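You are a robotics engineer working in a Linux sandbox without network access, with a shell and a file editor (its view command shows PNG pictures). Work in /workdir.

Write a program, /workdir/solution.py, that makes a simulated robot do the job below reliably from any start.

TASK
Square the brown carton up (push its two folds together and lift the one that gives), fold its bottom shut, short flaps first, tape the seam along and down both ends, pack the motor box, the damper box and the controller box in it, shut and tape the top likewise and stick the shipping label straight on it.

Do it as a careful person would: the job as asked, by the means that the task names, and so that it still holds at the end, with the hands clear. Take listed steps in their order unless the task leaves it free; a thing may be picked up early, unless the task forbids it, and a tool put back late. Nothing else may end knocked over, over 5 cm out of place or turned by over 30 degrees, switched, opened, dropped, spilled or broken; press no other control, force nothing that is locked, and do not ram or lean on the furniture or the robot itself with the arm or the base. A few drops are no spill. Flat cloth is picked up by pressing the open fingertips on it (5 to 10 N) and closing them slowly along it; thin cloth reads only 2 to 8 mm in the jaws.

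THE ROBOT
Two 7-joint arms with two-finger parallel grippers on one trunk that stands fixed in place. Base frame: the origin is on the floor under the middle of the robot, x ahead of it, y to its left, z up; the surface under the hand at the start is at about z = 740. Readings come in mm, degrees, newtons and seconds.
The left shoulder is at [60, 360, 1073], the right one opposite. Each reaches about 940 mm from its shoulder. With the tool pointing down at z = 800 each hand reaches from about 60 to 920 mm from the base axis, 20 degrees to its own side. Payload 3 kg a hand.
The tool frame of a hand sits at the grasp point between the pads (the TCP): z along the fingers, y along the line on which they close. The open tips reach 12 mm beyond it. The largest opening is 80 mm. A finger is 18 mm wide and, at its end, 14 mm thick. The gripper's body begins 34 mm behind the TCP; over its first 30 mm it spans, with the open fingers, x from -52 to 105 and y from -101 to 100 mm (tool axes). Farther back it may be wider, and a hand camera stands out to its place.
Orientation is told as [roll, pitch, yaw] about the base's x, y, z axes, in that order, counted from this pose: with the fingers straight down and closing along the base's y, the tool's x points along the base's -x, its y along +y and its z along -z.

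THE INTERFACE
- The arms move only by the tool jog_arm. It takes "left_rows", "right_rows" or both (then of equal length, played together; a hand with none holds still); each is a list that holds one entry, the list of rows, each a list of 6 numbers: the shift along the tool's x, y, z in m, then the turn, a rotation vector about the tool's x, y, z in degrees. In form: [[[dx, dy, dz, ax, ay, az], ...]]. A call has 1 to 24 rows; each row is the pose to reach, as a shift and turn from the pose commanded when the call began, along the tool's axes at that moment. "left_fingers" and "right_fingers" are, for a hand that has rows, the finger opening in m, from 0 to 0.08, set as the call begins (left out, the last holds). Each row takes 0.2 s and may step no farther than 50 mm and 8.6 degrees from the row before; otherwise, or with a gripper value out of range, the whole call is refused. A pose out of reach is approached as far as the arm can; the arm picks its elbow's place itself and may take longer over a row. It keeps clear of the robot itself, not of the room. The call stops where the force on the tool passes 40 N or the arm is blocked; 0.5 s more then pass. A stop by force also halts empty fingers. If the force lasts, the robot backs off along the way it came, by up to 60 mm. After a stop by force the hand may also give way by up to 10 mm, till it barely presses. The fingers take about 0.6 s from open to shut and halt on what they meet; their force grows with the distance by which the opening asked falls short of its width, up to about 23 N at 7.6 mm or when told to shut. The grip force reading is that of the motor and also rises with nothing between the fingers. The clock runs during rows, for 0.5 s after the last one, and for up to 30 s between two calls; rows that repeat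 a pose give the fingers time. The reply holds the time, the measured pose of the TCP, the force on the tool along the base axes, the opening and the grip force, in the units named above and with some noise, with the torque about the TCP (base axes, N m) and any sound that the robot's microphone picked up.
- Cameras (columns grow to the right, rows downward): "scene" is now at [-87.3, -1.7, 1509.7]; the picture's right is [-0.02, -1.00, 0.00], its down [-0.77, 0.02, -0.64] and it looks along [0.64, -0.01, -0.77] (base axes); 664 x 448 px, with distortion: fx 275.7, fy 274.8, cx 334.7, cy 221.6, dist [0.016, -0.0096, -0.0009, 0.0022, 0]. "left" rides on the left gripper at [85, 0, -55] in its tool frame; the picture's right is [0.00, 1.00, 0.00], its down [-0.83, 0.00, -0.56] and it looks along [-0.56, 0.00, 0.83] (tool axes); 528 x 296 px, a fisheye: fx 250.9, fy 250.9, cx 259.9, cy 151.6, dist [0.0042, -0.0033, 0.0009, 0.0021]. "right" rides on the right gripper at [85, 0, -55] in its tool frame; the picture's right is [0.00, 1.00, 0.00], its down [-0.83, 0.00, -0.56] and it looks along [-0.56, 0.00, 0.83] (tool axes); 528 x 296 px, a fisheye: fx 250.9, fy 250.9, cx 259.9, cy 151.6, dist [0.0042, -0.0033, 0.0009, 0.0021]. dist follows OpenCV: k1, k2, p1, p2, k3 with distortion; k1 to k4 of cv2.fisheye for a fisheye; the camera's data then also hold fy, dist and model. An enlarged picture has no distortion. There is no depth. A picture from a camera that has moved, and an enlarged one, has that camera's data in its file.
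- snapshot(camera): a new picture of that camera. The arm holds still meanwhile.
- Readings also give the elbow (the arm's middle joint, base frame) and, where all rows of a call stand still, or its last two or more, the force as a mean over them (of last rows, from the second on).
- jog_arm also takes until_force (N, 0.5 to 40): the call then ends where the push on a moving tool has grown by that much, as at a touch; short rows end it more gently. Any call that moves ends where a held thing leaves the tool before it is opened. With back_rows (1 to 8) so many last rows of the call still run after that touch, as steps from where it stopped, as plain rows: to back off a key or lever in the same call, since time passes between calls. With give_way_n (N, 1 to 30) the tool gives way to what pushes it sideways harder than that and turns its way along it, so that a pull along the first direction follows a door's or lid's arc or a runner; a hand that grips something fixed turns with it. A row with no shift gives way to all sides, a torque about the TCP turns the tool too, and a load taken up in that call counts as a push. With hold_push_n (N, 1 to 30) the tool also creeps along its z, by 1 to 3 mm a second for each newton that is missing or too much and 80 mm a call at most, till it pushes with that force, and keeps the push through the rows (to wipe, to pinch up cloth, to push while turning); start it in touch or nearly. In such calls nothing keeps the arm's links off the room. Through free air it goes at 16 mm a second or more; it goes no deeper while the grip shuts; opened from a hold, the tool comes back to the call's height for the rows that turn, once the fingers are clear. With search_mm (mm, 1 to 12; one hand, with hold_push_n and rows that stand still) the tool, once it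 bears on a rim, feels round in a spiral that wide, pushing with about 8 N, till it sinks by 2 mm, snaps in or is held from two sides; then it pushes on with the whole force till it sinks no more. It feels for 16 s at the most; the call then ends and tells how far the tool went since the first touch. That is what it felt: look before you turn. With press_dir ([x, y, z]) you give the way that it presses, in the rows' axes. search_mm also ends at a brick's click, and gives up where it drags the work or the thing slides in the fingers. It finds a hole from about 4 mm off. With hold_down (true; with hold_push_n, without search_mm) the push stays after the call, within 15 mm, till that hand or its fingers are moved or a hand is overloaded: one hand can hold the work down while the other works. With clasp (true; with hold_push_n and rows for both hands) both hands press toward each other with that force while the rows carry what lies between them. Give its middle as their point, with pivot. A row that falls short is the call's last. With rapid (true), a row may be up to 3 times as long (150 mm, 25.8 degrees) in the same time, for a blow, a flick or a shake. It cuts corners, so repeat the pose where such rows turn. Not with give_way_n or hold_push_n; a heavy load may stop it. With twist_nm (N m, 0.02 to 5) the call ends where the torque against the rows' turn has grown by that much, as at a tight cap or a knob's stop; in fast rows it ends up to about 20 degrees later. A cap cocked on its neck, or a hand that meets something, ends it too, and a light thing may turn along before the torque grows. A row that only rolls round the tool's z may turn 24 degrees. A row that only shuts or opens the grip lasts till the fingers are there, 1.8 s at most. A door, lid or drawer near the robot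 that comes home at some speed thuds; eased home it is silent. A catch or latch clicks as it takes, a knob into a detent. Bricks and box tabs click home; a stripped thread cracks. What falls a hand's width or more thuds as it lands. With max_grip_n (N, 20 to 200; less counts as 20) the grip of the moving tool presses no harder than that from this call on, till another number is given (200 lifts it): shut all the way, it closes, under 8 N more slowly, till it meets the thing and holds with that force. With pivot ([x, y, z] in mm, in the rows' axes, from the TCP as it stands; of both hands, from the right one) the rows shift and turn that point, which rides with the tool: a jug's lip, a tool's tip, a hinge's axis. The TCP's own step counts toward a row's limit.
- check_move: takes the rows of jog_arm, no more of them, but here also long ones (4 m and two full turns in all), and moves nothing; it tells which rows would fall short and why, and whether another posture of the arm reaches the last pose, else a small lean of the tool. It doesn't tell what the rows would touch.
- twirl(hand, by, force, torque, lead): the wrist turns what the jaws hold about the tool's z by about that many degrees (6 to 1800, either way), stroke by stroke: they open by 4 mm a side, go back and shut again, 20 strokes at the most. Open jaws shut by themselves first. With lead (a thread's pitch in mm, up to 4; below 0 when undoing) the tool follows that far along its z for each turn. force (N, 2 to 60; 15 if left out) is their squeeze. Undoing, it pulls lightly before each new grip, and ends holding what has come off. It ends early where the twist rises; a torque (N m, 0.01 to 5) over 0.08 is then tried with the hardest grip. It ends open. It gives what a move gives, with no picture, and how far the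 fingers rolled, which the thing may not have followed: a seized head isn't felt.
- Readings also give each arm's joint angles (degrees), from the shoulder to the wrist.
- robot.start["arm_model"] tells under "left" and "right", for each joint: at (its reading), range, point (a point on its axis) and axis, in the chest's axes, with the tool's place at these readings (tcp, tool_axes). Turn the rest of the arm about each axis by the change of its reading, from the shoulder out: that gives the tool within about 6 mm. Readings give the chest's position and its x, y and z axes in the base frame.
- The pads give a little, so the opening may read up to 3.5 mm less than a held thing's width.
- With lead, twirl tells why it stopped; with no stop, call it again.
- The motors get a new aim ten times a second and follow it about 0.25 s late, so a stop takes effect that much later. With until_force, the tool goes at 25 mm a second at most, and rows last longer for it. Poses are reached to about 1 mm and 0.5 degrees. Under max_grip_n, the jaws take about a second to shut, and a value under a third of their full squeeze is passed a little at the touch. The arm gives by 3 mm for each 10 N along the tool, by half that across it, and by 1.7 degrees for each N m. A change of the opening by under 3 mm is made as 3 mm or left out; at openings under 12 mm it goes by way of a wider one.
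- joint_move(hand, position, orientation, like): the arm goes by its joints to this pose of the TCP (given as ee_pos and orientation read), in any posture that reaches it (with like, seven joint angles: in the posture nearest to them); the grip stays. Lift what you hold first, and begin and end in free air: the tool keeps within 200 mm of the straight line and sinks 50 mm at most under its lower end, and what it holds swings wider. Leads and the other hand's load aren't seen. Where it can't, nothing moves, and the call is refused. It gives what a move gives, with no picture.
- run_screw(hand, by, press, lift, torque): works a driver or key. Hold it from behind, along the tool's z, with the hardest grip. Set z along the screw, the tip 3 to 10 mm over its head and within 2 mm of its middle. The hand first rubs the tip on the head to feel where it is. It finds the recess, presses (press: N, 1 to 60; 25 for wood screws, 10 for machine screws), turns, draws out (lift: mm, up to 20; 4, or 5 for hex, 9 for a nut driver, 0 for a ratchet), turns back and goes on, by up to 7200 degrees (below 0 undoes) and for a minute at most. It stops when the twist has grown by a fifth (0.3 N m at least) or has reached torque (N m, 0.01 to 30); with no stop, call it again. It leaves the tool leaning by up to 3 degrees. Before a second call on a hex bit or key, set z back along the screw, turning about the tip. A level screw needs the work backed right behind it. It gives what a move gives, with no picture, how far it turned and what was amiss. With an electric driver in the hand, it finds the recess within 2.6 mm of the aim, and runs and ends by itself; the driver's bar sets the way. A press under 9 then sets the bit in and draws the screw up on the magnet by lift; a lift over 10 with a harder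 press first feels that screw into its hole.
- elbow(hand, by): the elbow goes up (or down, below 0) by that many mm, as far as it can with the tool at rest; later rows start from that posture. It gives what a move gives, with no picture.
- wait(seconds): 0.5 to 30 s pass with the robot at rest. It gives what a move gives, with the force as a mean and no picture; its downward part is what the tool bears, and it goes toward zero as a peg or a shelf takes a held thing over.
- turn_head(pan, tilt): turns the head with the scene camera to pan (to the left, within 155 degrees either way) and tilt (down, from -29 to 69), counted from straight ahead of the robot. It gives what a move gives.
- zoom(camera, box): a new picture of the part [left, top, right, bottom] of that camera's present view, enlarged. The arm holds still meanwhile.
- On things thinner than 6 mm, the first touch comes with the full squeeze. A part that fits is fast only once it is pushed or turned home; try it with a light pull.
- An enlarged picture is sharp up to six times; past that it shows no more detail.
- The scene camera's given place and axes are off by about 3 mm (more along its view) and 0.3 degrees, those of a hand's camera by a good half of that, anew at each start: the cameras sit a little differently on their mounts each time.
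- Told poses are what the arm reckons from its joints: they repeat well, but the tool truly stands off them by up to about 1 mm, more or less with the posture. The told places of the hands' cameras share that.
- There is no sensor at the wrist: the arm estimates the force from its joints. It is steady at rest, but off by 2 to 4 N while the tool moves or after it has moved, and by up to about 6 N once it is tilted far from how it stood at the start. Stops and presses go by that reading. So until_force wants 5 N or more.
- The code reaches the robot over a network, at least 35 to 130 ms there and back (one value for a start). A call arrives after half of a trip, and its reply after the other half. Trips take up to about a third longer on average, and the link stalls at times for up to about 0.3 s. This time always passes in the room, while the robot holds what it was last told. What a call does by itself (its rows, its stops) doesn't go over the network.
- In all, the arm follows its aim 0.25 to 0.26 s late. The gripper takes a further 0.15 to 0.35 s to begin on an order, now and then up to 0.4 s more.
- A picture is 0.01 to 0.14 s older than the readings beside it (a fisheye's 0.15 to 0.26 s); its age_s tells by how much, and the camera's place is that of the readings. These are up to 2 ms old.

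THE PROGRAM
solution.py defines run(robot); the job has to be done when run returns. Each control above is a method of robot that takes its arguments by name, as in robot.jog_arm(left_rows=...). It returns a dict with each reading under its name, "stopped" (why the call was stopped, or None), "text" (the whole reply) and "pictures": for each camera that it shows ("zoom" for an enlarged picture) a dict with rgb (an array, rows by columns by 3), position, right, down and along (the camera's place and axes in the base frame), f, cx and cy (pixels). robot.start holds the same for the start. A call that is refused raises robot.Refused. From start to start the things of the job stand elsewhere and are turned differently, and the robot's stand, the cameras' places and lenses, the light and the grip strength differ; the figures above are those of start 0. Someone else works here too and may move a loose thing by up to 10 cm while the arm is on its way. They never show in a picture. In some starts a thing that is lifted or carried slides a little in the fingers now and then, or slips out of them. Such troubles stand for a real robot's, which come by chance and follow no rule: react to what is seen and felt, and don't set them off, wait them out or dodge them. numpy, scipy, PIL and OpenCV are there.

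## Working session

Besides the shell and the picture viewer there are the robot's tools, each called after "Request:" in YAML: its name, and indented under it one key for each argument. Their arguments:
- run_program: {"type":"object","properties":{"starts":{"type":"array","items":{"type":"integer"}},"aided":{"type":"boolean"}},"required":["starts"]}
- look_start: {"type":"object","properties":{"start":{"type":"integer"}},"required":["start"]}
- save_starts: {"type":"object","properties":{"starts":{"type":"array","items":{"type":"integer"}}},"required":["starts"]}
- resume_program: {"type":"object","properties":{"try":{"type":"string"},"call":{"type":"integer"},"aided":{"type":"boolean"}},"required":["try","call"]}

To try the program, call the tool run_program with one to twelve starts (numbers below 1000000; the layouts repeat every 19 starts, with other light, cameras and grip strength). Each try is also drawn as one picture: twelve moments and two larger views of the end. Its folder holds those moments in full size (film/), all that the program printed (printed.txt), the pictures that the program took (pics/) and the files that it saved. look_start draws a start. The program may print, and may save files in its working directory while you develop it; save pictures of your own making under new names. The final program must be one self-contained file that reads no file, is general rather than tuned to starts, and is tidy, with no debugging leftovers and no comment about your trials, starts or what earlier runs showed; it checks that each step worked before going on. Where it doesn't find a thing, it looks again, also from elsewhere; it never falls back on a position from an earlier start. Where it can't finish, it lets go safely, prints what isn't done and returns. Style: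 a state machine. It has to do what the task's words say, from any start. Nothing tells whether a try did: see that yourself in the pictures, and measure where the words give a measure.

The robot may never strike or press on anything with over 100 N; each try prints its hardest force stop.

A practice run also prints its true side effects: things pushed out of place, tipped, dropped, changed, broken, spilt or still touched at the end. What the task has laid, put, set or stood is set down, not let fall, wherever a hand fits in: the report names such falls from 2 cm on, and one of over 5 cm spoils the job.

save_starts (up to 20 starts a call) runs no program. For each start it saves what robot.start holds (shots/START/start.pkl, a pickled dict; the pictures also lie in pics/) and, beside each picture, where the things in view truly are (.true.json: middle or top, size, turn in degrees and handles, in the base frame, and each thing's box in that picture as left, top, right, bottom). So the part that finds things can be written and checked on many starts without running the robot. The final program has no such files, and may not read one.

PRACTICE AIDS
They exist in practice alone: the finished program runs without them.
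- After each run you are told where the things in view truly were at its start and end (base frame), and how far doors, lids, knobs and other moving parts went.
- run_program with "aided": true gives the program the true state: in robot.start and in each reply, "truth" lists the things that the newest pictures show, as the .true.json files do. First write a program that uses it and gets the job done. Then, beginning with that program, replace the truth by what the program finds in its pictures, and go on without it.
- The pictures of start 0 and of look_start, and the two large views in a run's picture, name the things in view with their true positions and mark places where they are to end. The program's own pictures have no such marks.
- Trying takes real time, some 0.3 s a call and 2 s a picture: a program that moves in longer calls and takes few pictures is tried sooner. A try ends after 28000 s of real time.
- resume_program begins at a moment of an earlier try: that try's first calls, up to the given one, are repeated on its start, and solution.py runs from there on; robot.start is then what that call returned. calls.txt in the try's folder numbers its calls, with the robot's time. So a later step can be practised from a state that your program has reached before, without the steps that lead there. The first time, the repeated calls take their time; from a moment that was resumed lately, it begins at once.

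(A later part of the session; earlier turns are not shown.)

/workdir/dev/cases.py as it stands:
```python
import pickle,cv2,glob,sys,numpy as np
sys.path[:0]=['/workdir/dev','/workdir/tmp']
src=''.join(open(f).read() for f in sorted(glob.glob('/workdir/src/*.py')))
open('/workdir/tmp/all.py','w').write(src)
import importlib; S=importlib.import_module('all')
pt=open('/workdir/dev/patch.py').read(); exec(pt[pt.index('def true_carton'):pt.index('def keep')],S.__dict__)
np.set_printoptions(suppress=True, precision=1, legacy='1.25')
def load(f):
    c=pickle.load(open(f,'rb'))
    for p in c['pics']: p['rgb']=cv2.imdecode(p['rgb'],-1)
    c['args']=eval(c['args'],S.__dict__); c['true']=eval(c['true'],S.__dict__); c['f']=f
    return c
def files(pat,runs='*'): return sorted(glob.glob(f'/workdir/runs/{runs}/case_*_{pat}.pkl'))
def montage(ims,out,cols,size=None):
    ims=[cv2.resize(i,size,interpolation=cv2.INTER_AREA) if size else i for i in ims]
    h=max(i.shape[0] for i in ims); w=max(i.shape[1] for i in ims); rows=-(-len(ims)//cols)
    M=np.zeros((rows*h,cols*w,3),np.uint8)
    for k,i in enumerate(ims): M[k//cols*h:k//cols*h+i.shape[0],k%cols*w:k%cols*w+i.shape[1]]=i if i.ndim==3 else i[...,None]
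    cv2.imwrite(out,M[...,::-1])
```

View /workdir/tmp/m.png

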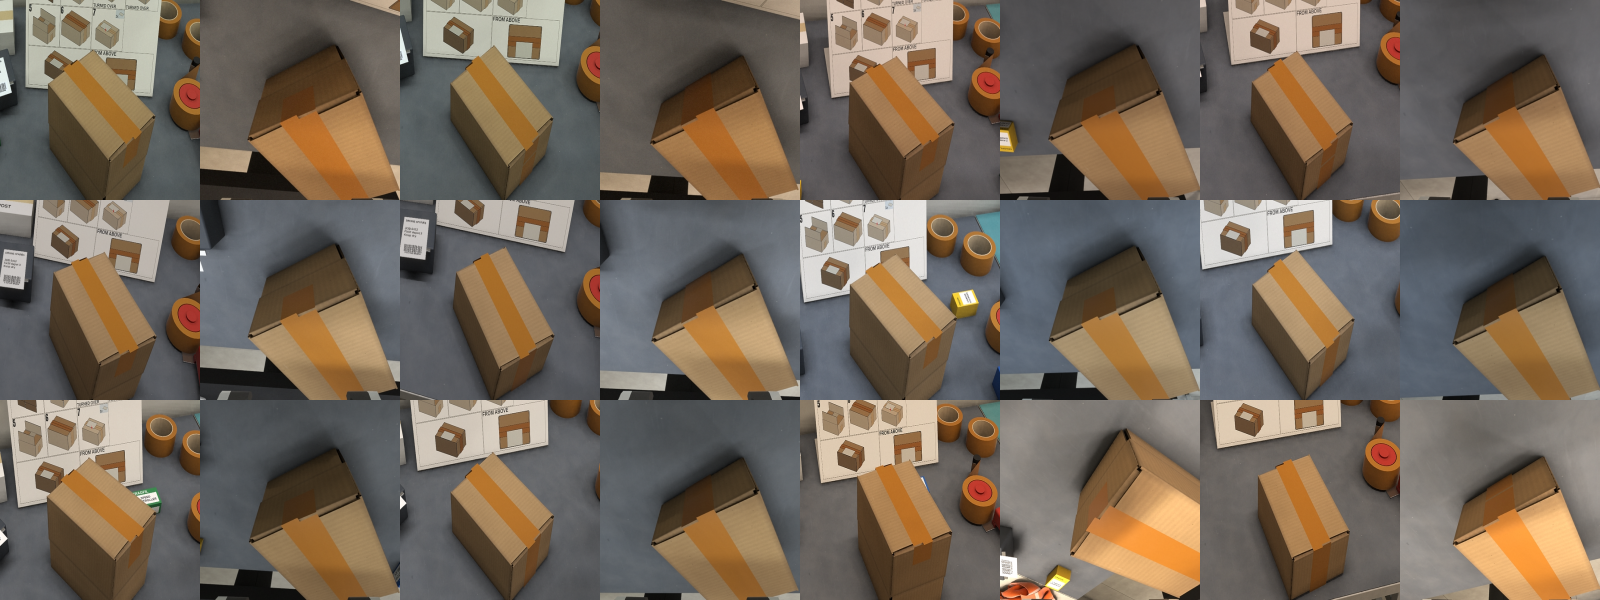

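```bash
cd /workdir && ls && ps aux | grep mc.py | head; grep -c . tmp/mc0.txt tmp/mc1.txt; grep "FAIL\|Error" tmp/mc0.txt tmp/mc1.txt | head -20; tail -5 tmp/mc0.txt; wc -l src/*
```

```text
dev
pics
runs
shots
solution.py
src
start0
tmp
agent    15737  0.0  0.0   7696  3212 ?        S    16:24   0:00 timeout 3000 python dev/mc.py 0 8
agent    15772  0.0  0.0   7696  3276 ?        S    16:26   0:00 timeout 3000 python dev/mc.py 100 8
agent    15822  0.0  0.0   4320  2684 ?        S    16:36   0:00 grep mc.py
tmp/mc0.txt:29
tmp/mc1.txt:28
5 1 cmr cdr SL SQ ST RO Pm Pd !c Pc 24s
6 1 cmr SL SQ ST RO Pm Pd !c ccl Pc 11s
7 1 cmr SL SQ ST RO Pm !d Pd Pc 19s
8 1 SL SQ ST cmr RO Pm !d Pd Pc 6s
9 1 !m cmr cdr nc nc nc nc ccr SL SQ ST RO Pm Pd Pc 44s
   94 src/a_geometry.py
   62 src/b_kinematics.py
  232 src/c_things.py
  202 src/d_poses.py
  126 src/e_arms.py
  201 src/f_plans.py
  321 src/g_eyes.py
  784 src/h_job.py
 2022 total
```

```bash
cd /workdir && cat src/a_geometry.py src/b_kinematics.py src/c_things.py
```

```text
"""Square up, shut, tape, pack and label a carton with two arms.

Lengths are in mm and angles in degrees, in the base frame. A pose is a pair (position, rotation
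matrix) of a hand's tool frame.
"""
import re
from collections import Counter
from dataclasses import dataclass, field, replace
from itertools import product

import cv2
import numpy as np
from scipy.ndimage import binary_fill_holes
from scipy.spatial.transform import Rotation

X, Y, Z = np.eye(3)
HANDS = ("left", "right")
SIDE = {"left": 1, "right": -1}
OTHER = {"left": "right", "right": "left"}
TABLE = 740.0


class Trouble(Exception):
    """A step did not go as it should."""


# ---------------------------------------------------------------- geometry

def sin(angle):
    return np.sin(np.radians(angle))


def cos(angle):
    return np.cos(np.radians(angle))


def wrap(angle, period=360):
    return (angle + period / 2) % period - period / 2


def unit(vector):
    return np.asarray(vector, float) / np.linalg.norm(vector)


def heading(angle):
    return np.array([cos(angle), sin(angle), 0.0])


def bearing(vector):
    return np.degrees(np.arctan2(vector[1], vector[0]))


def turn(axis, angle):
    return Rotation.from_rotvec(unit(axis) * angle, degrees=True).as_matrix()


def frame(fingers, camera):
    """Tool axes with the fingers along one direction and the camera towards the other."""
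    z = unit(fingers)
    x = unit(camera - z * (camera @ z))
    return np.column_stack([x, np.cross(z, x), z])


def pitched(side, lean=0):
    """Fingers down, camera towards `side`, the hand leaning that way."""
    return frame(-Z * cos(lean) - side * sin(lean), side * cos(lean) - Z * sin(lean))


def rolled(side, lean=0):
    """Fingers down, jaws along `side`, the hand leaning that way, camera to the right of it."""
    return frame(-Z * cos(lean) - side * sin(lean), np.cross(side, Z))


def placed(point, axes, spot):
    """The pose that puts a spot of the tool on a point."""
    return point - axes @ np.asarray(spot, float), axes


def touching(point, axes, normal):
    """The pose in which the rounded fingertips touch a surface at a point between them."""
    return placed(point + normal * (4 + 5 * abs(normal @ axes[:, 0])), axes, (0, 0, 8))


def shifted(pose, shift):
    return pose[0] + shift, pose[1]


def between(a, b, share):
    rotation = Rotation.from_matrix(a[1].T @ b[1]).as_rotvec()
    return a[0] + (b[0] - a[0]) * share, a[1] @ Rotation.from_rotvec(rotation * share).as_matrix()


def grid(xs, ys, zs):
    return np.array(list(product(xs, ys, zs)), float)


# ---------------------------------------------------------------- kinematics

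SHOULDER = {"left": np.array([60.0, 360, 1073]), "right": np.array([60.0, -360, 1073])}
GOOD_RANGE = np.array([[-120, 120], [-99, 99], [-140, 140], [25, 174], [-164, 164], [-10, 179],
                       [-209, 119]])
UPPER_ARM, FOREARM, WRIST = np.array([[82.5, 0, 316], [-82.5, 0, 384], [-88, 0, 207]])
WRIST_RADIUS = 52


def about(axis, angles):
    return Rotation.from_rotvec(np.outer(angles, axis)).as_matrix()


def postures(hand, pose):
    """Joint angles that reach a pose, with a mark each: far from the limits, elbow up."""
    mirror = np.diag([1, -SIDE[hand], 1])
    q7 = np.radians(np.arange(-208, 119, 2.0))
    flange = mirror @ pose[1] @ mirror @ about(Z, -q7)
    span = mirror @ (SHOULDER[hand] - pose[0]) + flange @ WRIST
    upper, fore = np.linalg.norm(UPPER_ARM), np.linalg.norm(FOREARM)
    bend = ((span ** 2).sum(1) - upper ** 2 - fore ** 2) / (2 * upper * fore)
    q4 = np.arccos(np.clip(bend, -1, 1)) + np.arccos(316 / upper) + np.arccos(384 / fore)
    in_forearm = -about(Y, -q4) @ UPPER_ARM - FOREARM
    in_flange = np.einsum("nji,nj->ni", flange, span)
    rise = in_forearm[:, 2] / np.hypot(in_flange[:, 0], in_flange[:, 2])
    reached = (np.abs(bend) < 1) & (np.abs(rise) < 1)
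    joints, marks = [], []
    for branch in (1, -1):
        q6 = np.arctan2(-in_flange[:, 0], in_flange[:, 2]) + branch * np.arccos(np.clip(rise, -1, 1))
        tipped = np.einsum("nij,nj->ni", about(Y, q6), in_flange)
        q5 = np.arctan2(in_forearm[:, 1], in_forearm[:, 0]) - np.arctan2(tipped[:, 1], tipped[:, 0])
        arm = flange @ about(Y, -q6) @ about(Z, -q5) @ about(Y, -q4)
        line = span / np.linalg.norm(span, axis=1, keepdims=True)
        elbow = arm @ UPPER_ARM
        swivel = np.degrees(np.arctan2((elbow * np.cross(Z, line)).sum(1),
                                       elbow[:, 2] - (elbow * line).sum(1) * line[:, 2]))
        for sign in (1, -1):
            q = np.degrees(np.column_stack([
                np.arctan2(sign * arm[:, 1, 2], sign * arm[:, 0, 2]),
                sign * np.arccos(np.clip(arm[:, 2, 2], -1, 1)),
                np.arctan2(sign * arm[:, 2, 1], -sign * arm[:, 2, 0]), q4, q5, q6, q7]))
            q[:, 4:6] = wrap(q[:, 4:6])
            margin = np.minimum(q - GOOD_RANGE[:, 0], GOOD_RANGE[:, 1] - q).min(1)
            mark = np.minimum(margin, 45) - 0.006 * (swivel - 10) ** 2 - 0.03 * np.abs(q[:, 2])
            joints.append(q[reached])
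            marks.append(mark[reached])
    return np.vstack(joints), np.concatenate(marks)


def best_posture(hand, pose):
    joints, marks = postures(hand, pose)
    if not len(marks):
        raise Trouble(f"the {hand} arm cannot reach there")
    return joints[marks.argmax()]


def wrist_points(hand, pose, joints):
    """The axis of the wrist's housing, which stands out on the arm's inner side."""
    flange = pose[1] @ turn(Z, SIDE[hand] * joints[6])
    return pose[0] - (WRIST + SIDE[hand] * grid((0,), (0, 45, 90), (0,))) @ flange.T


# ---------------------------------------------------------------- things

@dataclass(frozen=True)
class Thing:
    """Something on the table. Its own axes are e, along its yaw, and n, to the left of that."""
    x: float
    y: float
    yaw: float

    @property
    def e(self):
        return heading(self.yaw)

    @property
    def n(self):
        return heading(self.yaw + 90)

    def at(self, along=0, across=0, up=0):
        return np.array([self.x, self.y, TABLE + up]) + along * self.e + across * self.n

    def spread(self, points):
        """Points given in the thing's own axes, in the base frame."""
        return self.at() + points @ np.array([self.e, self.n, Z])

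    def part(self, along, across, *size):
        return Block(*self.at(along, across)[:2], self.yaw, *size)

    def moved(self, shift):
        return replace(self, x=self.x + shift[0], y=self.y + shift[1])

    def guises(self):
        return [self]

    def offset(self, other):
        return np.hypot(self.x - other.x, self.y - other.y)

    def toward(self, other, share):
        return replace(self, x=self.x + (other.x - self.x) * share, y=self.y + (other.y - self.y) * share,
                       yaw=self.yaw + (other.yaw - self.yaw) * share)


@dataclass(frozen=True)
class Block(Thing):
    length: float
    width: float
    height: float
    base: float = 0

    def solids(self):
        return [self.spread(grid((-self.length / 2, self.length / 2), (-self.width / 2, self.width / 2),
                                 (self.base, self.base + self.height)))]

    def blocks(self):
        return [self]

    def guises(self):
        """The block as it is and, unless that looks much the same, fallen over about its longer side."""
        shorter = "width" if self.width <= self.length else "length"
        fallen = replace(self, height=getattr(self, shorter), **{shorter: self.height})
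        return [self, fallen] if abs(fallen.height - self.height) > 8 else [self]

    def quarter_turns(self):
        """The same block, told with its axes in each of the four directions."""
        sizes = [(self.length, self.width), (self.width, self.length)] * 2
        return [replace(self, yaw=wrap(self.yaw + 90 * turns), length=length, width=width)
                for turns, (length, width) in enumerate(sizes)]

    def lengthwise(self):
        """Those of its quarter turns in which e lies along its longer side."""
        return [turned for turned in self.quarter_turns() if turned.width <= turned.length]

    def points(self):
        """Points all over its footprint, on the table and at the height to which it is lifted."""
        shares = np.linspace(-0.5, 0.5, 5)
        return self.spread(grid(shares * self.length, shares * self.width, (0, 75)))

    def distance(self, points):
        """How near some points come. Heights are known well, so a gap in height counts double."""
        local = (points - self.at()) @ np.array([self.e, self.n, Z]).T
        outside = (np.abs(local) - (self.length / 2, self.width / 2, self.height)) * (1, 1, 2)
        return (np.linalg.norm(np.maximum(outside, 0), axis=1) + np.minimum(outside.max(1), 0)).min()


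@dataclass(frozen=True)
class Gun(Thing):
    """The tape gun; e runs from the handle to the roller. It lies on its plate, unless its hub is to one side."""
    hub_side: int = 0

    def guises(self):
        return [replace(self, hub_side=side) for side in (0, 1, -1) if side * self.hub_side >= 0]

    def solids(self):
        """Its red parts: the handle and, unless that is turned away from the robot, the hub of the roll."""
        parts = [grid((-152, -26), (-29, -7), (12, 46))]
        if self.hub_side >= 0:
            parts.append(np.array([36 * X + 10 * Y + 55 * Z + 38 * heading(angle) for angle in range(0, 360, 20)]))
        if self.hub_side:
            axes = turn(Y, -21 if self.hub_side > 0 else -6) @ turn(X, -90 * self.hub_side)
            parts = [(part - 29 * Z) @ axes.T + 47 * Z for part in parts]
        return [self.spread(part) for part in parts]

    def blocks(self):
        return [self.part(-89, -18, 126, 24, 48), self.part(36, 10, 106, 106, 58),
                self.part(110, -30, 90, 66, 58)]


@dataclass(frozen=True)
class Label(Thing):
    """The shipping label on its feeder; e points to the end that stands free."""
    up: float = 75

    def solids(self):
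        return [self.spread(grid((-57, 57), (-38, 38), (self.up,)))]

    def blocks(self):
        return [self.part(-26, 0, 118, 120, 75), self.part(0, 0, 114, 76, 76)]


LYING, BOTTOM_UP, ON_END, UPRIGHT = "lying", "bottom up", "on end", "upright"
LONG, SHORT, CARD, FLAP = 220.0, 150.5, 3.5, 75.0
LONG_HINGE, SHORT_HINGE = 51.3, 47.5


@dataclass(frozen=True)
class Carton(Thing):
    """The carton. Lying, x and y are the middle of the wall it lies on; else those of its outline.

    shear is the angle between its walls; the flap angles are those of the upper flaps, left,
    right, near and far, counted inward from straight up.
    """
    stance: str
    shear: float = 90
    left: float = 0
    right: float = 0
    near: float = 0
    far: float = 0
    sealed: bool = False

    @property
    def rim(self):
        """Height of the upper long flaps' hinges."""
        return 2 * LONG_HINGE + (FLAP if self.stance == BOTTOM_UP else 1)

    @property
    def outline(self):
        """Length along e and height of the carton with one end shut and the other open."""
        size = LONG + 2 * CARD, 2 * LONG_HINGE + 1 + FLAP
        return size[::-1] if self.stance == ON_END else size

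    def solids(self):
        """The corners of its walls and flaps."""
        slant = heading(self.shear) * SHORT / 2
        lower = 90 if self.stance == UPRIGHT else 0
        panels = []
        for middle, along, size, hinge, upper in (
                (slant, -X, LONG, LONG_HINGE, self.left), (-slant, X, LONG, LONG_HINGE, self.right),
                (-X * LONG / 2, -unit(slant), SHORT, SHORT_HINGE, self.near),
                (X * LONG / 2, unit(slant), SHORT, SHORT_HINGE, self.far)):
            out = np.cross(along, Z)
            middle = middle + out * CARD / 2
            panels.append(middle + grid((-.5, .5), (-.5, .5), (-1, 1)) @ [along * size, out * CARD, Z * hinge])
            for end, angle in ((Z, upper), (-Z, lower)):
                axes = [along * (size - 3), (out * cos(angle) + end * sin(angle)) * CARD,
                        (end * cos(angle) - out * sin(angle)) * FLAP]
                panels.append(middle + end * hinge + grid((-.5, .5), (-.5, .5), (0, 1)) @ axes)
        panels = np.array(panels)
        if self.stance == LYING:
            panels = (panels + slant + CARD * Y) @ [X, Z, -Y]
        elif self.stance == ON_END:
            panels = panels @ [-Z, Y, X] + (FLAP / 2 - 0.5, 0, LONG / 2 + CARD)
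        else:
            panels = panels + Z * (self.rim - LONG_HINGE)
        return list(self.spread(panels))

    def points(self):
        """Points all over its walls and flaps."""
        weights = np.array([np.kron(np.kron([a, 1 - a], [.5, .5]), [b, 1 - b])
                            for a in np.linspace(0, 1, 7) for b in (0, .5, 1)])
        return np.vstack(weights @ np.array(self.solids()))

    def blocks(self):
        corners = (np.vstack(self.solids()) - self.at()) @ np.array([self.e, self.n, Z]).T
        low, high = corners.min(0), corners.max(0)
        return [self.part(*(low + high)[:2] / 2, *(high - low)[:2], high[2])]


BOX_SIZES = {"motor box": (56, 56, 50), "damper box": (70, 45, 35), "controller box": (90, 52, 30)}

# What stands round the free part of the table, from its front left corner: the next work place,
# the outgoing parcel and two spare rolls of tape.
NEIGHBOURS = [(300, 210, 600, 400, 45), (560, -135, 170, 170, 70), (510, -885, 108, 108, 48), (600, -785, 108, 108, 48)]


@dataclass(frozen=True)
class Bench:
    """The free part of the table: its front and left edges, and the foot of the leaflet at its back."""
    front: float
    left: float
    leaflet: Block

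    def holds(self, box):
        x, y, _ = box.points().T
        return x.min() > self.front + 10 and y.min() > self.left - 895 and y.max() < self.left

    def blocks(self):
        slope = [self.leaflet.part(100 + 0.64 * (height - 54), 0, 200, self.leaflet.width, height)
                 for height in range(54, 271, 54)]
        columns = [Block(*SHOULDER[hand][:2], 0, 230, 230, 600) for hand in HANDS]
        neighbours = [Block(self.front + ahead, self.left + across, 0, *size) for ahead, across, *size in NEIGHBOURS]
        return slope + columns + neighbours


HAND_BODY = np.vstack([
    grid((-20, 20), np.linspace(-101, 101, 15), (-34,)),
    grid((-30, 30), np.linspace(-98, 98, 9), (-70, -100)),
    grid((-52,), (-13, 13), (-45, -85)),
    grid((0,), (-90, 90), (-130, -155)),
    [(x, y, z) for y in (-14, 14) for x, z in ((50, -58), (75, -58), (95, -45), (110, -65), (88, -80))],
    [(52 * cos(a), 52 * sin(a), z) for a in range(0, 360, 45) for z in (-110, -160, -210, -260)]])


def hand_points(pose, opening=80):
    half = opening / 2
    fingers = np.vstack([grid((-9, 9), (-half - 14, -half, half, half + 14), (12, 0)),
                         grid((-10, 10), (-half - 24, half + 24), (-20,))])
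    return pose[0] + np.vstack([HAND_BODY, fingers]) @ pose[1].T


def clearance(points, things):
    return min((block.distance(points) for thing in things for block in thing.blocks()), default=999)
```

```bash
cd /workdir && cat src/d_poses.py src/e_arms.py
```

```text
# ---------------------------------------------------------------- where the hands go

def pressing_pose(carton, spot, camera, up=0):
    """Shut fingertips on the flat carton, to slide it."""
    return placed(carton.at(*spot, 10.5 + spot[0] / 60 + up), pitched(heading(carton.yaw + camera)), (0, 0, 12))


def raking_pose(box, lean, aside, twist, gap=0, back=0):
    """Shut fingertips behind a box, to push it along its e; the hand leans over it, or stands upright and twisted."""
    point = box.at(-box.length / 2 - gap - 14 * abs(sin(twist)), aside, box.height)
    return placed(point, pitched(-heading(box.yaw + twist), -lean), (-9 * cos(twist), 0, back - 6 + lean / 9))


def backing_pose(carton, shear, back=0, up=0):
    """The left fingertips behind the lying carton's left fold, leaning away as the wall comes up."""
    lean = np.interp(shear, (32, 60), (0, 22))
    point = carton.at(-LONG / 2 - 1 - back, 0, 2 + up + 18 * sin(lean))
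    return placed(point, pitched(-carton.e, lean), (-9, 0, 12))


def raising_pose(carton, shear, push=0, up=0):
    """One right finger behind the right fold and, once that is up, the other on the upper wall."""
    depth = np.interp(shear, (2, 15, 30, 60, 78, 100, 135), (-3.7, -3, 1, 7.5, 12.5, 13.5, 15))
    along = LONG / 2 + SHORT * cos(shear) + CARD * sin(shear) + depth * max(-0.18, -cos(shear) / sin(shear))
    height = CARD + SHORT * sin(shear) - CARD * cos(shear) - depth
    return placed(carton.at(along - push, 0, height + up), rolled(carton.e, 10), (0, -40, 12))


def lifting_pose(carton, back=0):
    """The left jaws round the upper flap on the near side of the lying carton."""
    point = carton.at(SHORT * cos(carton.shear), -107, 1.5 * CARD + SHORT * sin(carton.shear))
    return placed(point, frame(heading(carton.yaw + 75), -carton.e), (0, 0, back))


def tipping_way(carton, shift, swing, site):
    """The left hand's way with the lying carton: up, tipped while it shifts and swings, and down on a site."""
    point, axes = lifting_pose(carton)
    middle = carton.at(SHORT / 2 * cos(carton.shear), 0, CARD + SHORT / 2 * sin(carton.shear))
    start, end = Thing(*middle[:2], carton.yaw), Thing(*(middle[:2] + shift), carton.yaw + swing)
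    keys = ([(start, 110, 0)] + [(start.toward(end, pitch / 65), 168, pitch) for pitch in (15, 40, 65)]
            + [(end, 145, 90), (site, 140, 90), (site, LONG_HINGE + FLAP, 90)])
    return [placed(place.at(up=height), turn(place.e, -pitch) @ turn(Z, place.yaw - carton.yaw) @ axes,
                   axes.T @ (middle - point)) for place, height, pitch in keys]


def pinching_pose(carton, back=0):
    """The left jaws round the left long flap, from above."""
    flap = Z * cos(carton.left) - carton.n * sin(carton.left)
    axes = frame(carton.e * sin(15) - flap * cos(15), -carton.e)
    return placed(carton.at(-10, 77, carton.rim) + 56 * flap, axes, (0, 0, back))


def short_flap_pose(carton, hand, angle, radius, lean=15, gap=0):
    """A hand's inner finger on the outside of its short flap."""
    out = -SIDE[hand] * carton.e
    point = (carton.at(up=carton.rim - 4) + out * LONG / 2 + radius * (Z * cos(angle) - out * sin(angle))
             + (7.75 + gap) * (out * cos(angle) + Z * sin(angle)))
    return placed(point, rolled(out, lean), (0, 47, 6))


def long_flap_pose(carton, hand, angle, radius=None):
    """A hand's fingertips on the outside of its long flap."""
    out = SIDE[hand] * carton.n
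    radius = radius or np.interp(angle, (35, 50, 70, 86), (58, 52, 42, 38))
    normal = out * cos(angle) + Z * sin(angle)
    point = carton.at(up=carton.rim) + 77 * out + radius * (Z * cos(angle) - out * sin(angle))
    return touching(point + normal * CARD / 2, pitched(out, np.interp(angle, (-60, 0), (50, 35))), normal)


def spreading_pose(carton, hand, angle, radius, gap=0):
    """A hand's fingertips on the inside of its long flap, which stands out by `angle`."""
    out = SIDE[hand] * carton.n
    normal = Z * sin(angle) - out * cos(angle)
    point = carton.at(up=carton.rim) + 75 * out + radius * (Z * cos(angle) + out * sin(angle))
    return touching(point + gap * normal, pitched(out, 22), normal)


def seam_holding_pose(carton, up):
    """The left fingertips on both long flaps near the close end of the seam."""
    axes = pitched(heading(carton.yaw + 140), 35)
    return placed(carton.at(-65, 0, carton.rim + up), axes, (7.3, 0, 11.3))


def side_holding_pose(carton, up, out=0):
    """The left fingertips on the carton's left edge, clear of the tape."""
    return placed(carton.at(30, 64 + out, carton.rim + up), pitched(carton.n, 35), (7.3, 0, 11.3))


GUN_LEAN = 18.5
ROLLER = np.array([-171.5, -32, 0])


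def gun_grip(gun, back=0, lean=GUN_LEAN):
    """The jaws on the handle. The roll bears on a finger and the handle's end on the camera's housing."""
    return gun.at(-30 - back, -18, 29), pitched(-gun.e, lean)


def toppling_pose(gun, tilt, back=0):
    """The jaws on top of the standing gun's roll, tilted about the edge of its plate."""
    tilting = turn(gun.e, gun.hub_side * tilt)
    point = gun.at(36, -29 * gun.hub_side) + tilting @ (29 * gun.hub_side * gun.n + 96 * Z)
    return placed(point, tilting @ pitched(-gun.e), (0, 0, back))


def taping_pose(carton, along, up, tilt=0, longer=0):
    """The right hand with the gun's roller at a place in the plane of the seam."""
    axes = frame(carton.n, Z * cos(tilt) - carton.e * sin(tilt))
    point, _ = placed(carton.at(along, 0, carton.rim + up), axes, ROLLER - longer * X)
    return point, axes @ turn(Y, -GUN_LEAN)


def clasping_pose(carton, hand, roll, lift, gap):
    """A hand's fingertips on its side wall, the carton rolled away from the robot by `roll`."""
    length, height = carton.outline
    along, up = (-3, 25) if carton.stance == ON_END else (-30, 40)
    out, rolling = SIDE[hand] * carton.n, turn(carton.n, roll)
    middle = carton.at(up=(height * cos(roll) + length * sin(roll)) / 2 + lift)
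    point = middle + rolling @ (along * carton.e + up * Z) + out * (SHORT / 2 + CARD + gap)
    camera = rolling @ -carton.e
    slant = roll / 8 - (max(0, carton.yaw - 20) if hand == "left" else 0)
    return touching(point, turn(np.cross(out, camera), slant) @ frame(-out, camera), out)


def box_grip(box, lean=0, along=0, dip=10):
    return box.at(along, 0, box.base + box.height - dip), pitched(box.e, -lean)


@dataclass(frozen=True)
class Berth:
    """Where a box goes in the carton, and the hold on it that keeps the hand off the walls."""
    across: float
    base: float
    sidestep: float
    hold: tuple


BERTHS = {"motor box": Berth(42, 5, 0, (30, -8, 7)),
          "damper box": Berth(-24, 7, -8, (18, 25, 4)),
          "controller box": Berth(25, 55, 0, (20, -5, 7))}


def packed_box(name, box, carton):
    x, y, _ = carton.at(0, BERTHS[name].across)
    return replace(box, x=x, y=y, yaw=carton.yaw + 90, base=BERTHS[name].base)


def packing_way(name, box, carton):
    """The right hand's way with a box: up, and round to over the carton."""
    hold = BERTHS[name].hold
    grip, goal = box_grip(box, *hold), box_grip(packed_box(name, box, carton), *hold)
    height = carton.at(up=carton.rim + FLAP + 16 + box.height)[2]
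    lifted = shifted(grip, Z * (height - grip[0][2]))
    return [lifted] + swinging("right", lifted, (np.array([carton.x, carton.y, height]), goal[1]), grip)


def stuck_label(carton):
    return Label(*carton.at(0, 35)[:2], carton.yaw, carton.rim + 1.7)


@dataclass(frozen=True)
class Pinch:
    """How the right hand takes the label: its pitch, its camera's side and its slew in the label's plane."""
    pitch: float
    side: int
    slew: float


def peeling_pose(label, pinch, out, up):
    """The jaws above and below the label's free end."""
    axes = frame(-label.e * cos(pinch.pitch) - Z * sin(pinch.pitch), pinch.side * label.n)
    return label.at(out, 0, label.up + up), axes @ turn(Y, -pinch.side * pinch.slew)


def laying_pose(label, pinch, out, up):
    """The jaws that hold the label by one end, `out` from where its other end is to lie."""
    return peeling_pose(label, replace(pinch, pitch=55), out - 57, up)


def dabbing_pose(label, along, across, up):
    """The left fingertips on the label, leaning away from the right hand."""
    return touching(label.at(along, across, label.up + up), pitched(heading(label.yaw + 150), 30), Z)


def viewing_pose(point, distance, azimuth):
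    """A hand with its camera looking down at a point from one side."""
    side = heading(azimuth)
    return placed(point + distance * (side * cos(57) + Z * sin(57)), pitched(side, 8), (85, 0, -55))


def swinging(hand, start, end, taken):
    """Poses from one to the other, turning the way round that the wrist can since it took up a pose."""
    def wrist_yaw(pose):
        joints, marks = postures(hand, pose)
        return bearing(pose[0] - SHOULDER[hand]) + SIDE[hand] * (joints[marks.argmax(), 6] if len(marks) else 0)

    rough = wrist_yaw(end) - wrist_yaw(taken)
    angle = rough + wrap(bearing(end[1][:, 0]) - bearing(start[1][:, 0]) - rough)
    unturned = end[0], turn(Z, -angle) @ end[1]
    steps = [(between(start, unturned, share), share) for share in (0.25, 0.5, 0.75, 1)]
    return [(point, turn(Z, angle * share) @ axes) for (point, axes), share in steps]


# ---------------------------------------------------------------- moving

GIVE = 0.3
WARY = {"until_force": 14}
FINGERS_DOWN = np.diag([-1.0, 1, -1])
REST = {"left": (np.array([390.0, 600, 1120]), pitched(heading(150))),
        "right": (np.array([430.0, -500, 1120]), pitched(heading(-135)))}


class Slip(Trouble):
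    """What a hand held has left it."""


class Arms:
    """Both arms, moved by poses in the base frame."""

    def __init__(self, robot):
        self.robot = robot
        self.reading = robot.start
        self.aim = {hand: self.pose(hand) for hand in HANDS}
        self.heard = Counter()

    def pose(self, hand):
        axes = Rotation.from_euler("xyz", self.reading[f"{hand}_orientation"], degrees=True).as_matrix()
        return np.array(self.reading[f"{hand}_ee_pos"], float), axes @ FINGERS_DOWN

    def force(self, hand):
        return np.array(self.reading[f"{hand}_wrist_force"], float)

    def width(self, hand):
        return self.reading[f"{hand}_grip_width"]

    def settle(self, reply, aims):
        """Take in a move's reply; raise if the move did not get through."""
        self.reading = reply
        self.aim.update(aims)
        for sounds in re.findall("heard: (.*)", reply["text"]):
            self.heard.update(re.findall(r"\w+", sounds))
        astray = "out of reach" in reply["text"] and any(
            np.linalg.norm(self.pose(hand)[0] - aim[0]) > 8 for hand, aim in aims.items())
        if reply["stopped"] or astray:
            self.aim.update({hand: self.pose(hand) for hand in aims})
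            reason = reply["stopped"] or "a pose was out of reach"
            raise Slip(reason) if "left the tool" in reason else Trouble(reason)

    def glide(self, step=40, swing=7, grip=None, mode=(), **ways):
        """Take one hand, or both in step, through poses: at most `step` and `swing` a row."""
        paths = {hand: [self.aim[hand]] for hand in ways}
        for goals in zip(*ways.values()):
            legs = [(hand, paths[hand][-1], goal) for hand, goal in zip(ways, goals)]
            rows = int(np.ceil(max(max(1, np.linalg.norm(b[0] - a[0]) / step,
                                       np.degrees(Rotation.from_matrix(a[1].T @ b[1]).magnitude()) / swing)
                                   for _, a, b in legs)))
            for hand, a, b in legs:
                paths[hand] += [between(a, b, (row + 1) / rows) for row in range(rows)]
        for first in range(1, len(paths[next(iter(ways))]), 24):
            call, aims = dict(mode), {}
            for hand, path in paths.items():
                (origin, axes), poses = self.aim[hand], path[first:first + 24]
                call[f"{hand}_rows"] = [[
                    (axes.T @ (point - origin) / 1000).tolist()
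                    + Rotation.from_matrix(axes.T @ turned).as_rotvec(degrees=True).tolist()
                    for point, turned in poses]]
                if grip is not None and first == 1:
                    call[f"{hand}_fingers"] = min(80.0, grip) / 1000
                aims[hand] = poses[-1]
            self.settle(self.robot.jog_arm(**call), aims)

    def move(self, hand, *poses, **how):
        self.glide(**{hand: poses}, **how)

    def press(self, hand, force, *poses, **how):
        """Go through poses, creeping along the fingers so as to press with a force."""
        self.move(hand, *poses, mode={"hold_push_n": force}, **how)
        point, axes = self.aim[hand]
        creep = (self.pose(hand)[0] - point - GIVE * self.force(hand)) @ axes[:, 2]
        self.aim[hand] = point + creep * axes[:, 2], axes

    def lower(self, hand, pose):
        """Go down to a pose with something in the hand, or until that stands on something."""
        try:
            self.move(hand, pose, step=5, mode=WARY)
        except Trouble:
            if self.aim[hand][0][2] > pose[0][2] + 25:
                raise

    def bear_down(self, hand, force):
        """Let a level hand rise or sink till it bears down with a force; tell how far it rose."""
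        point, axes = self.aim[hand]
        self.move(hand, *[self.aim[hand]] * 8, mode={"hold_push_n": force, "press_dir": (axes.T @ -Z).tolist()})
        rise = (self.pose(hand)[0] - point - GIVE / 2 * self.force(hand))[2]
        self.aim[hand] = point + rise * Z, axes
        return rise

    def move_both(self, pose_of, thing, *keys, **how):
        """Both hands through the poses that pose_of(thing, hand, *key) gives."""
        self.glide(**{hand: [pose_of(thing, hand, *key) for key in keys] for hand in HANDS}, **how)

    def shift(self, hand, *shifts, **how):
        self.move(hand, *[shifted(self.aim[hand], shift) for shift in shifts], **how)

    def grip(self, hand, opening):
        self.move(hand, *[self.aim[hand]] * 3, grip=opening)
        return self.width(hand)

    def travel(self, hand, poses, then=None):
        """Go through free air to the first of some poses that has a way, in the posture for the pose to come."""
        for pose in poses:
            angles = Rotation.from_matrix(pose[1] @ FINGERS_DOWN).as_euler("xyz", degrees=True)
            try:
                reply = self.robot.joint_move(hand=hand, position=pose[0].tolist(), orientation=angles.tolist(),
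                                              like=best_posture(hand, then or pose).tolist())
            except self.robot.Refused:
                continue
            return self.settle(reply, {hand: pose})
        raise Trouble(f"the {hand} arm finds no way there")

    def raise_elbow(self, hand):
        self.settle(self.robot.elbow(hand=hand, by=150), {})

    def rest(self, *hands):
        for hand in hands:
            if np.linalg.norm(self.aim[hand][0] - REST[hand][0]) > 1:
                self.travel(hand, [REST[hand]])
```

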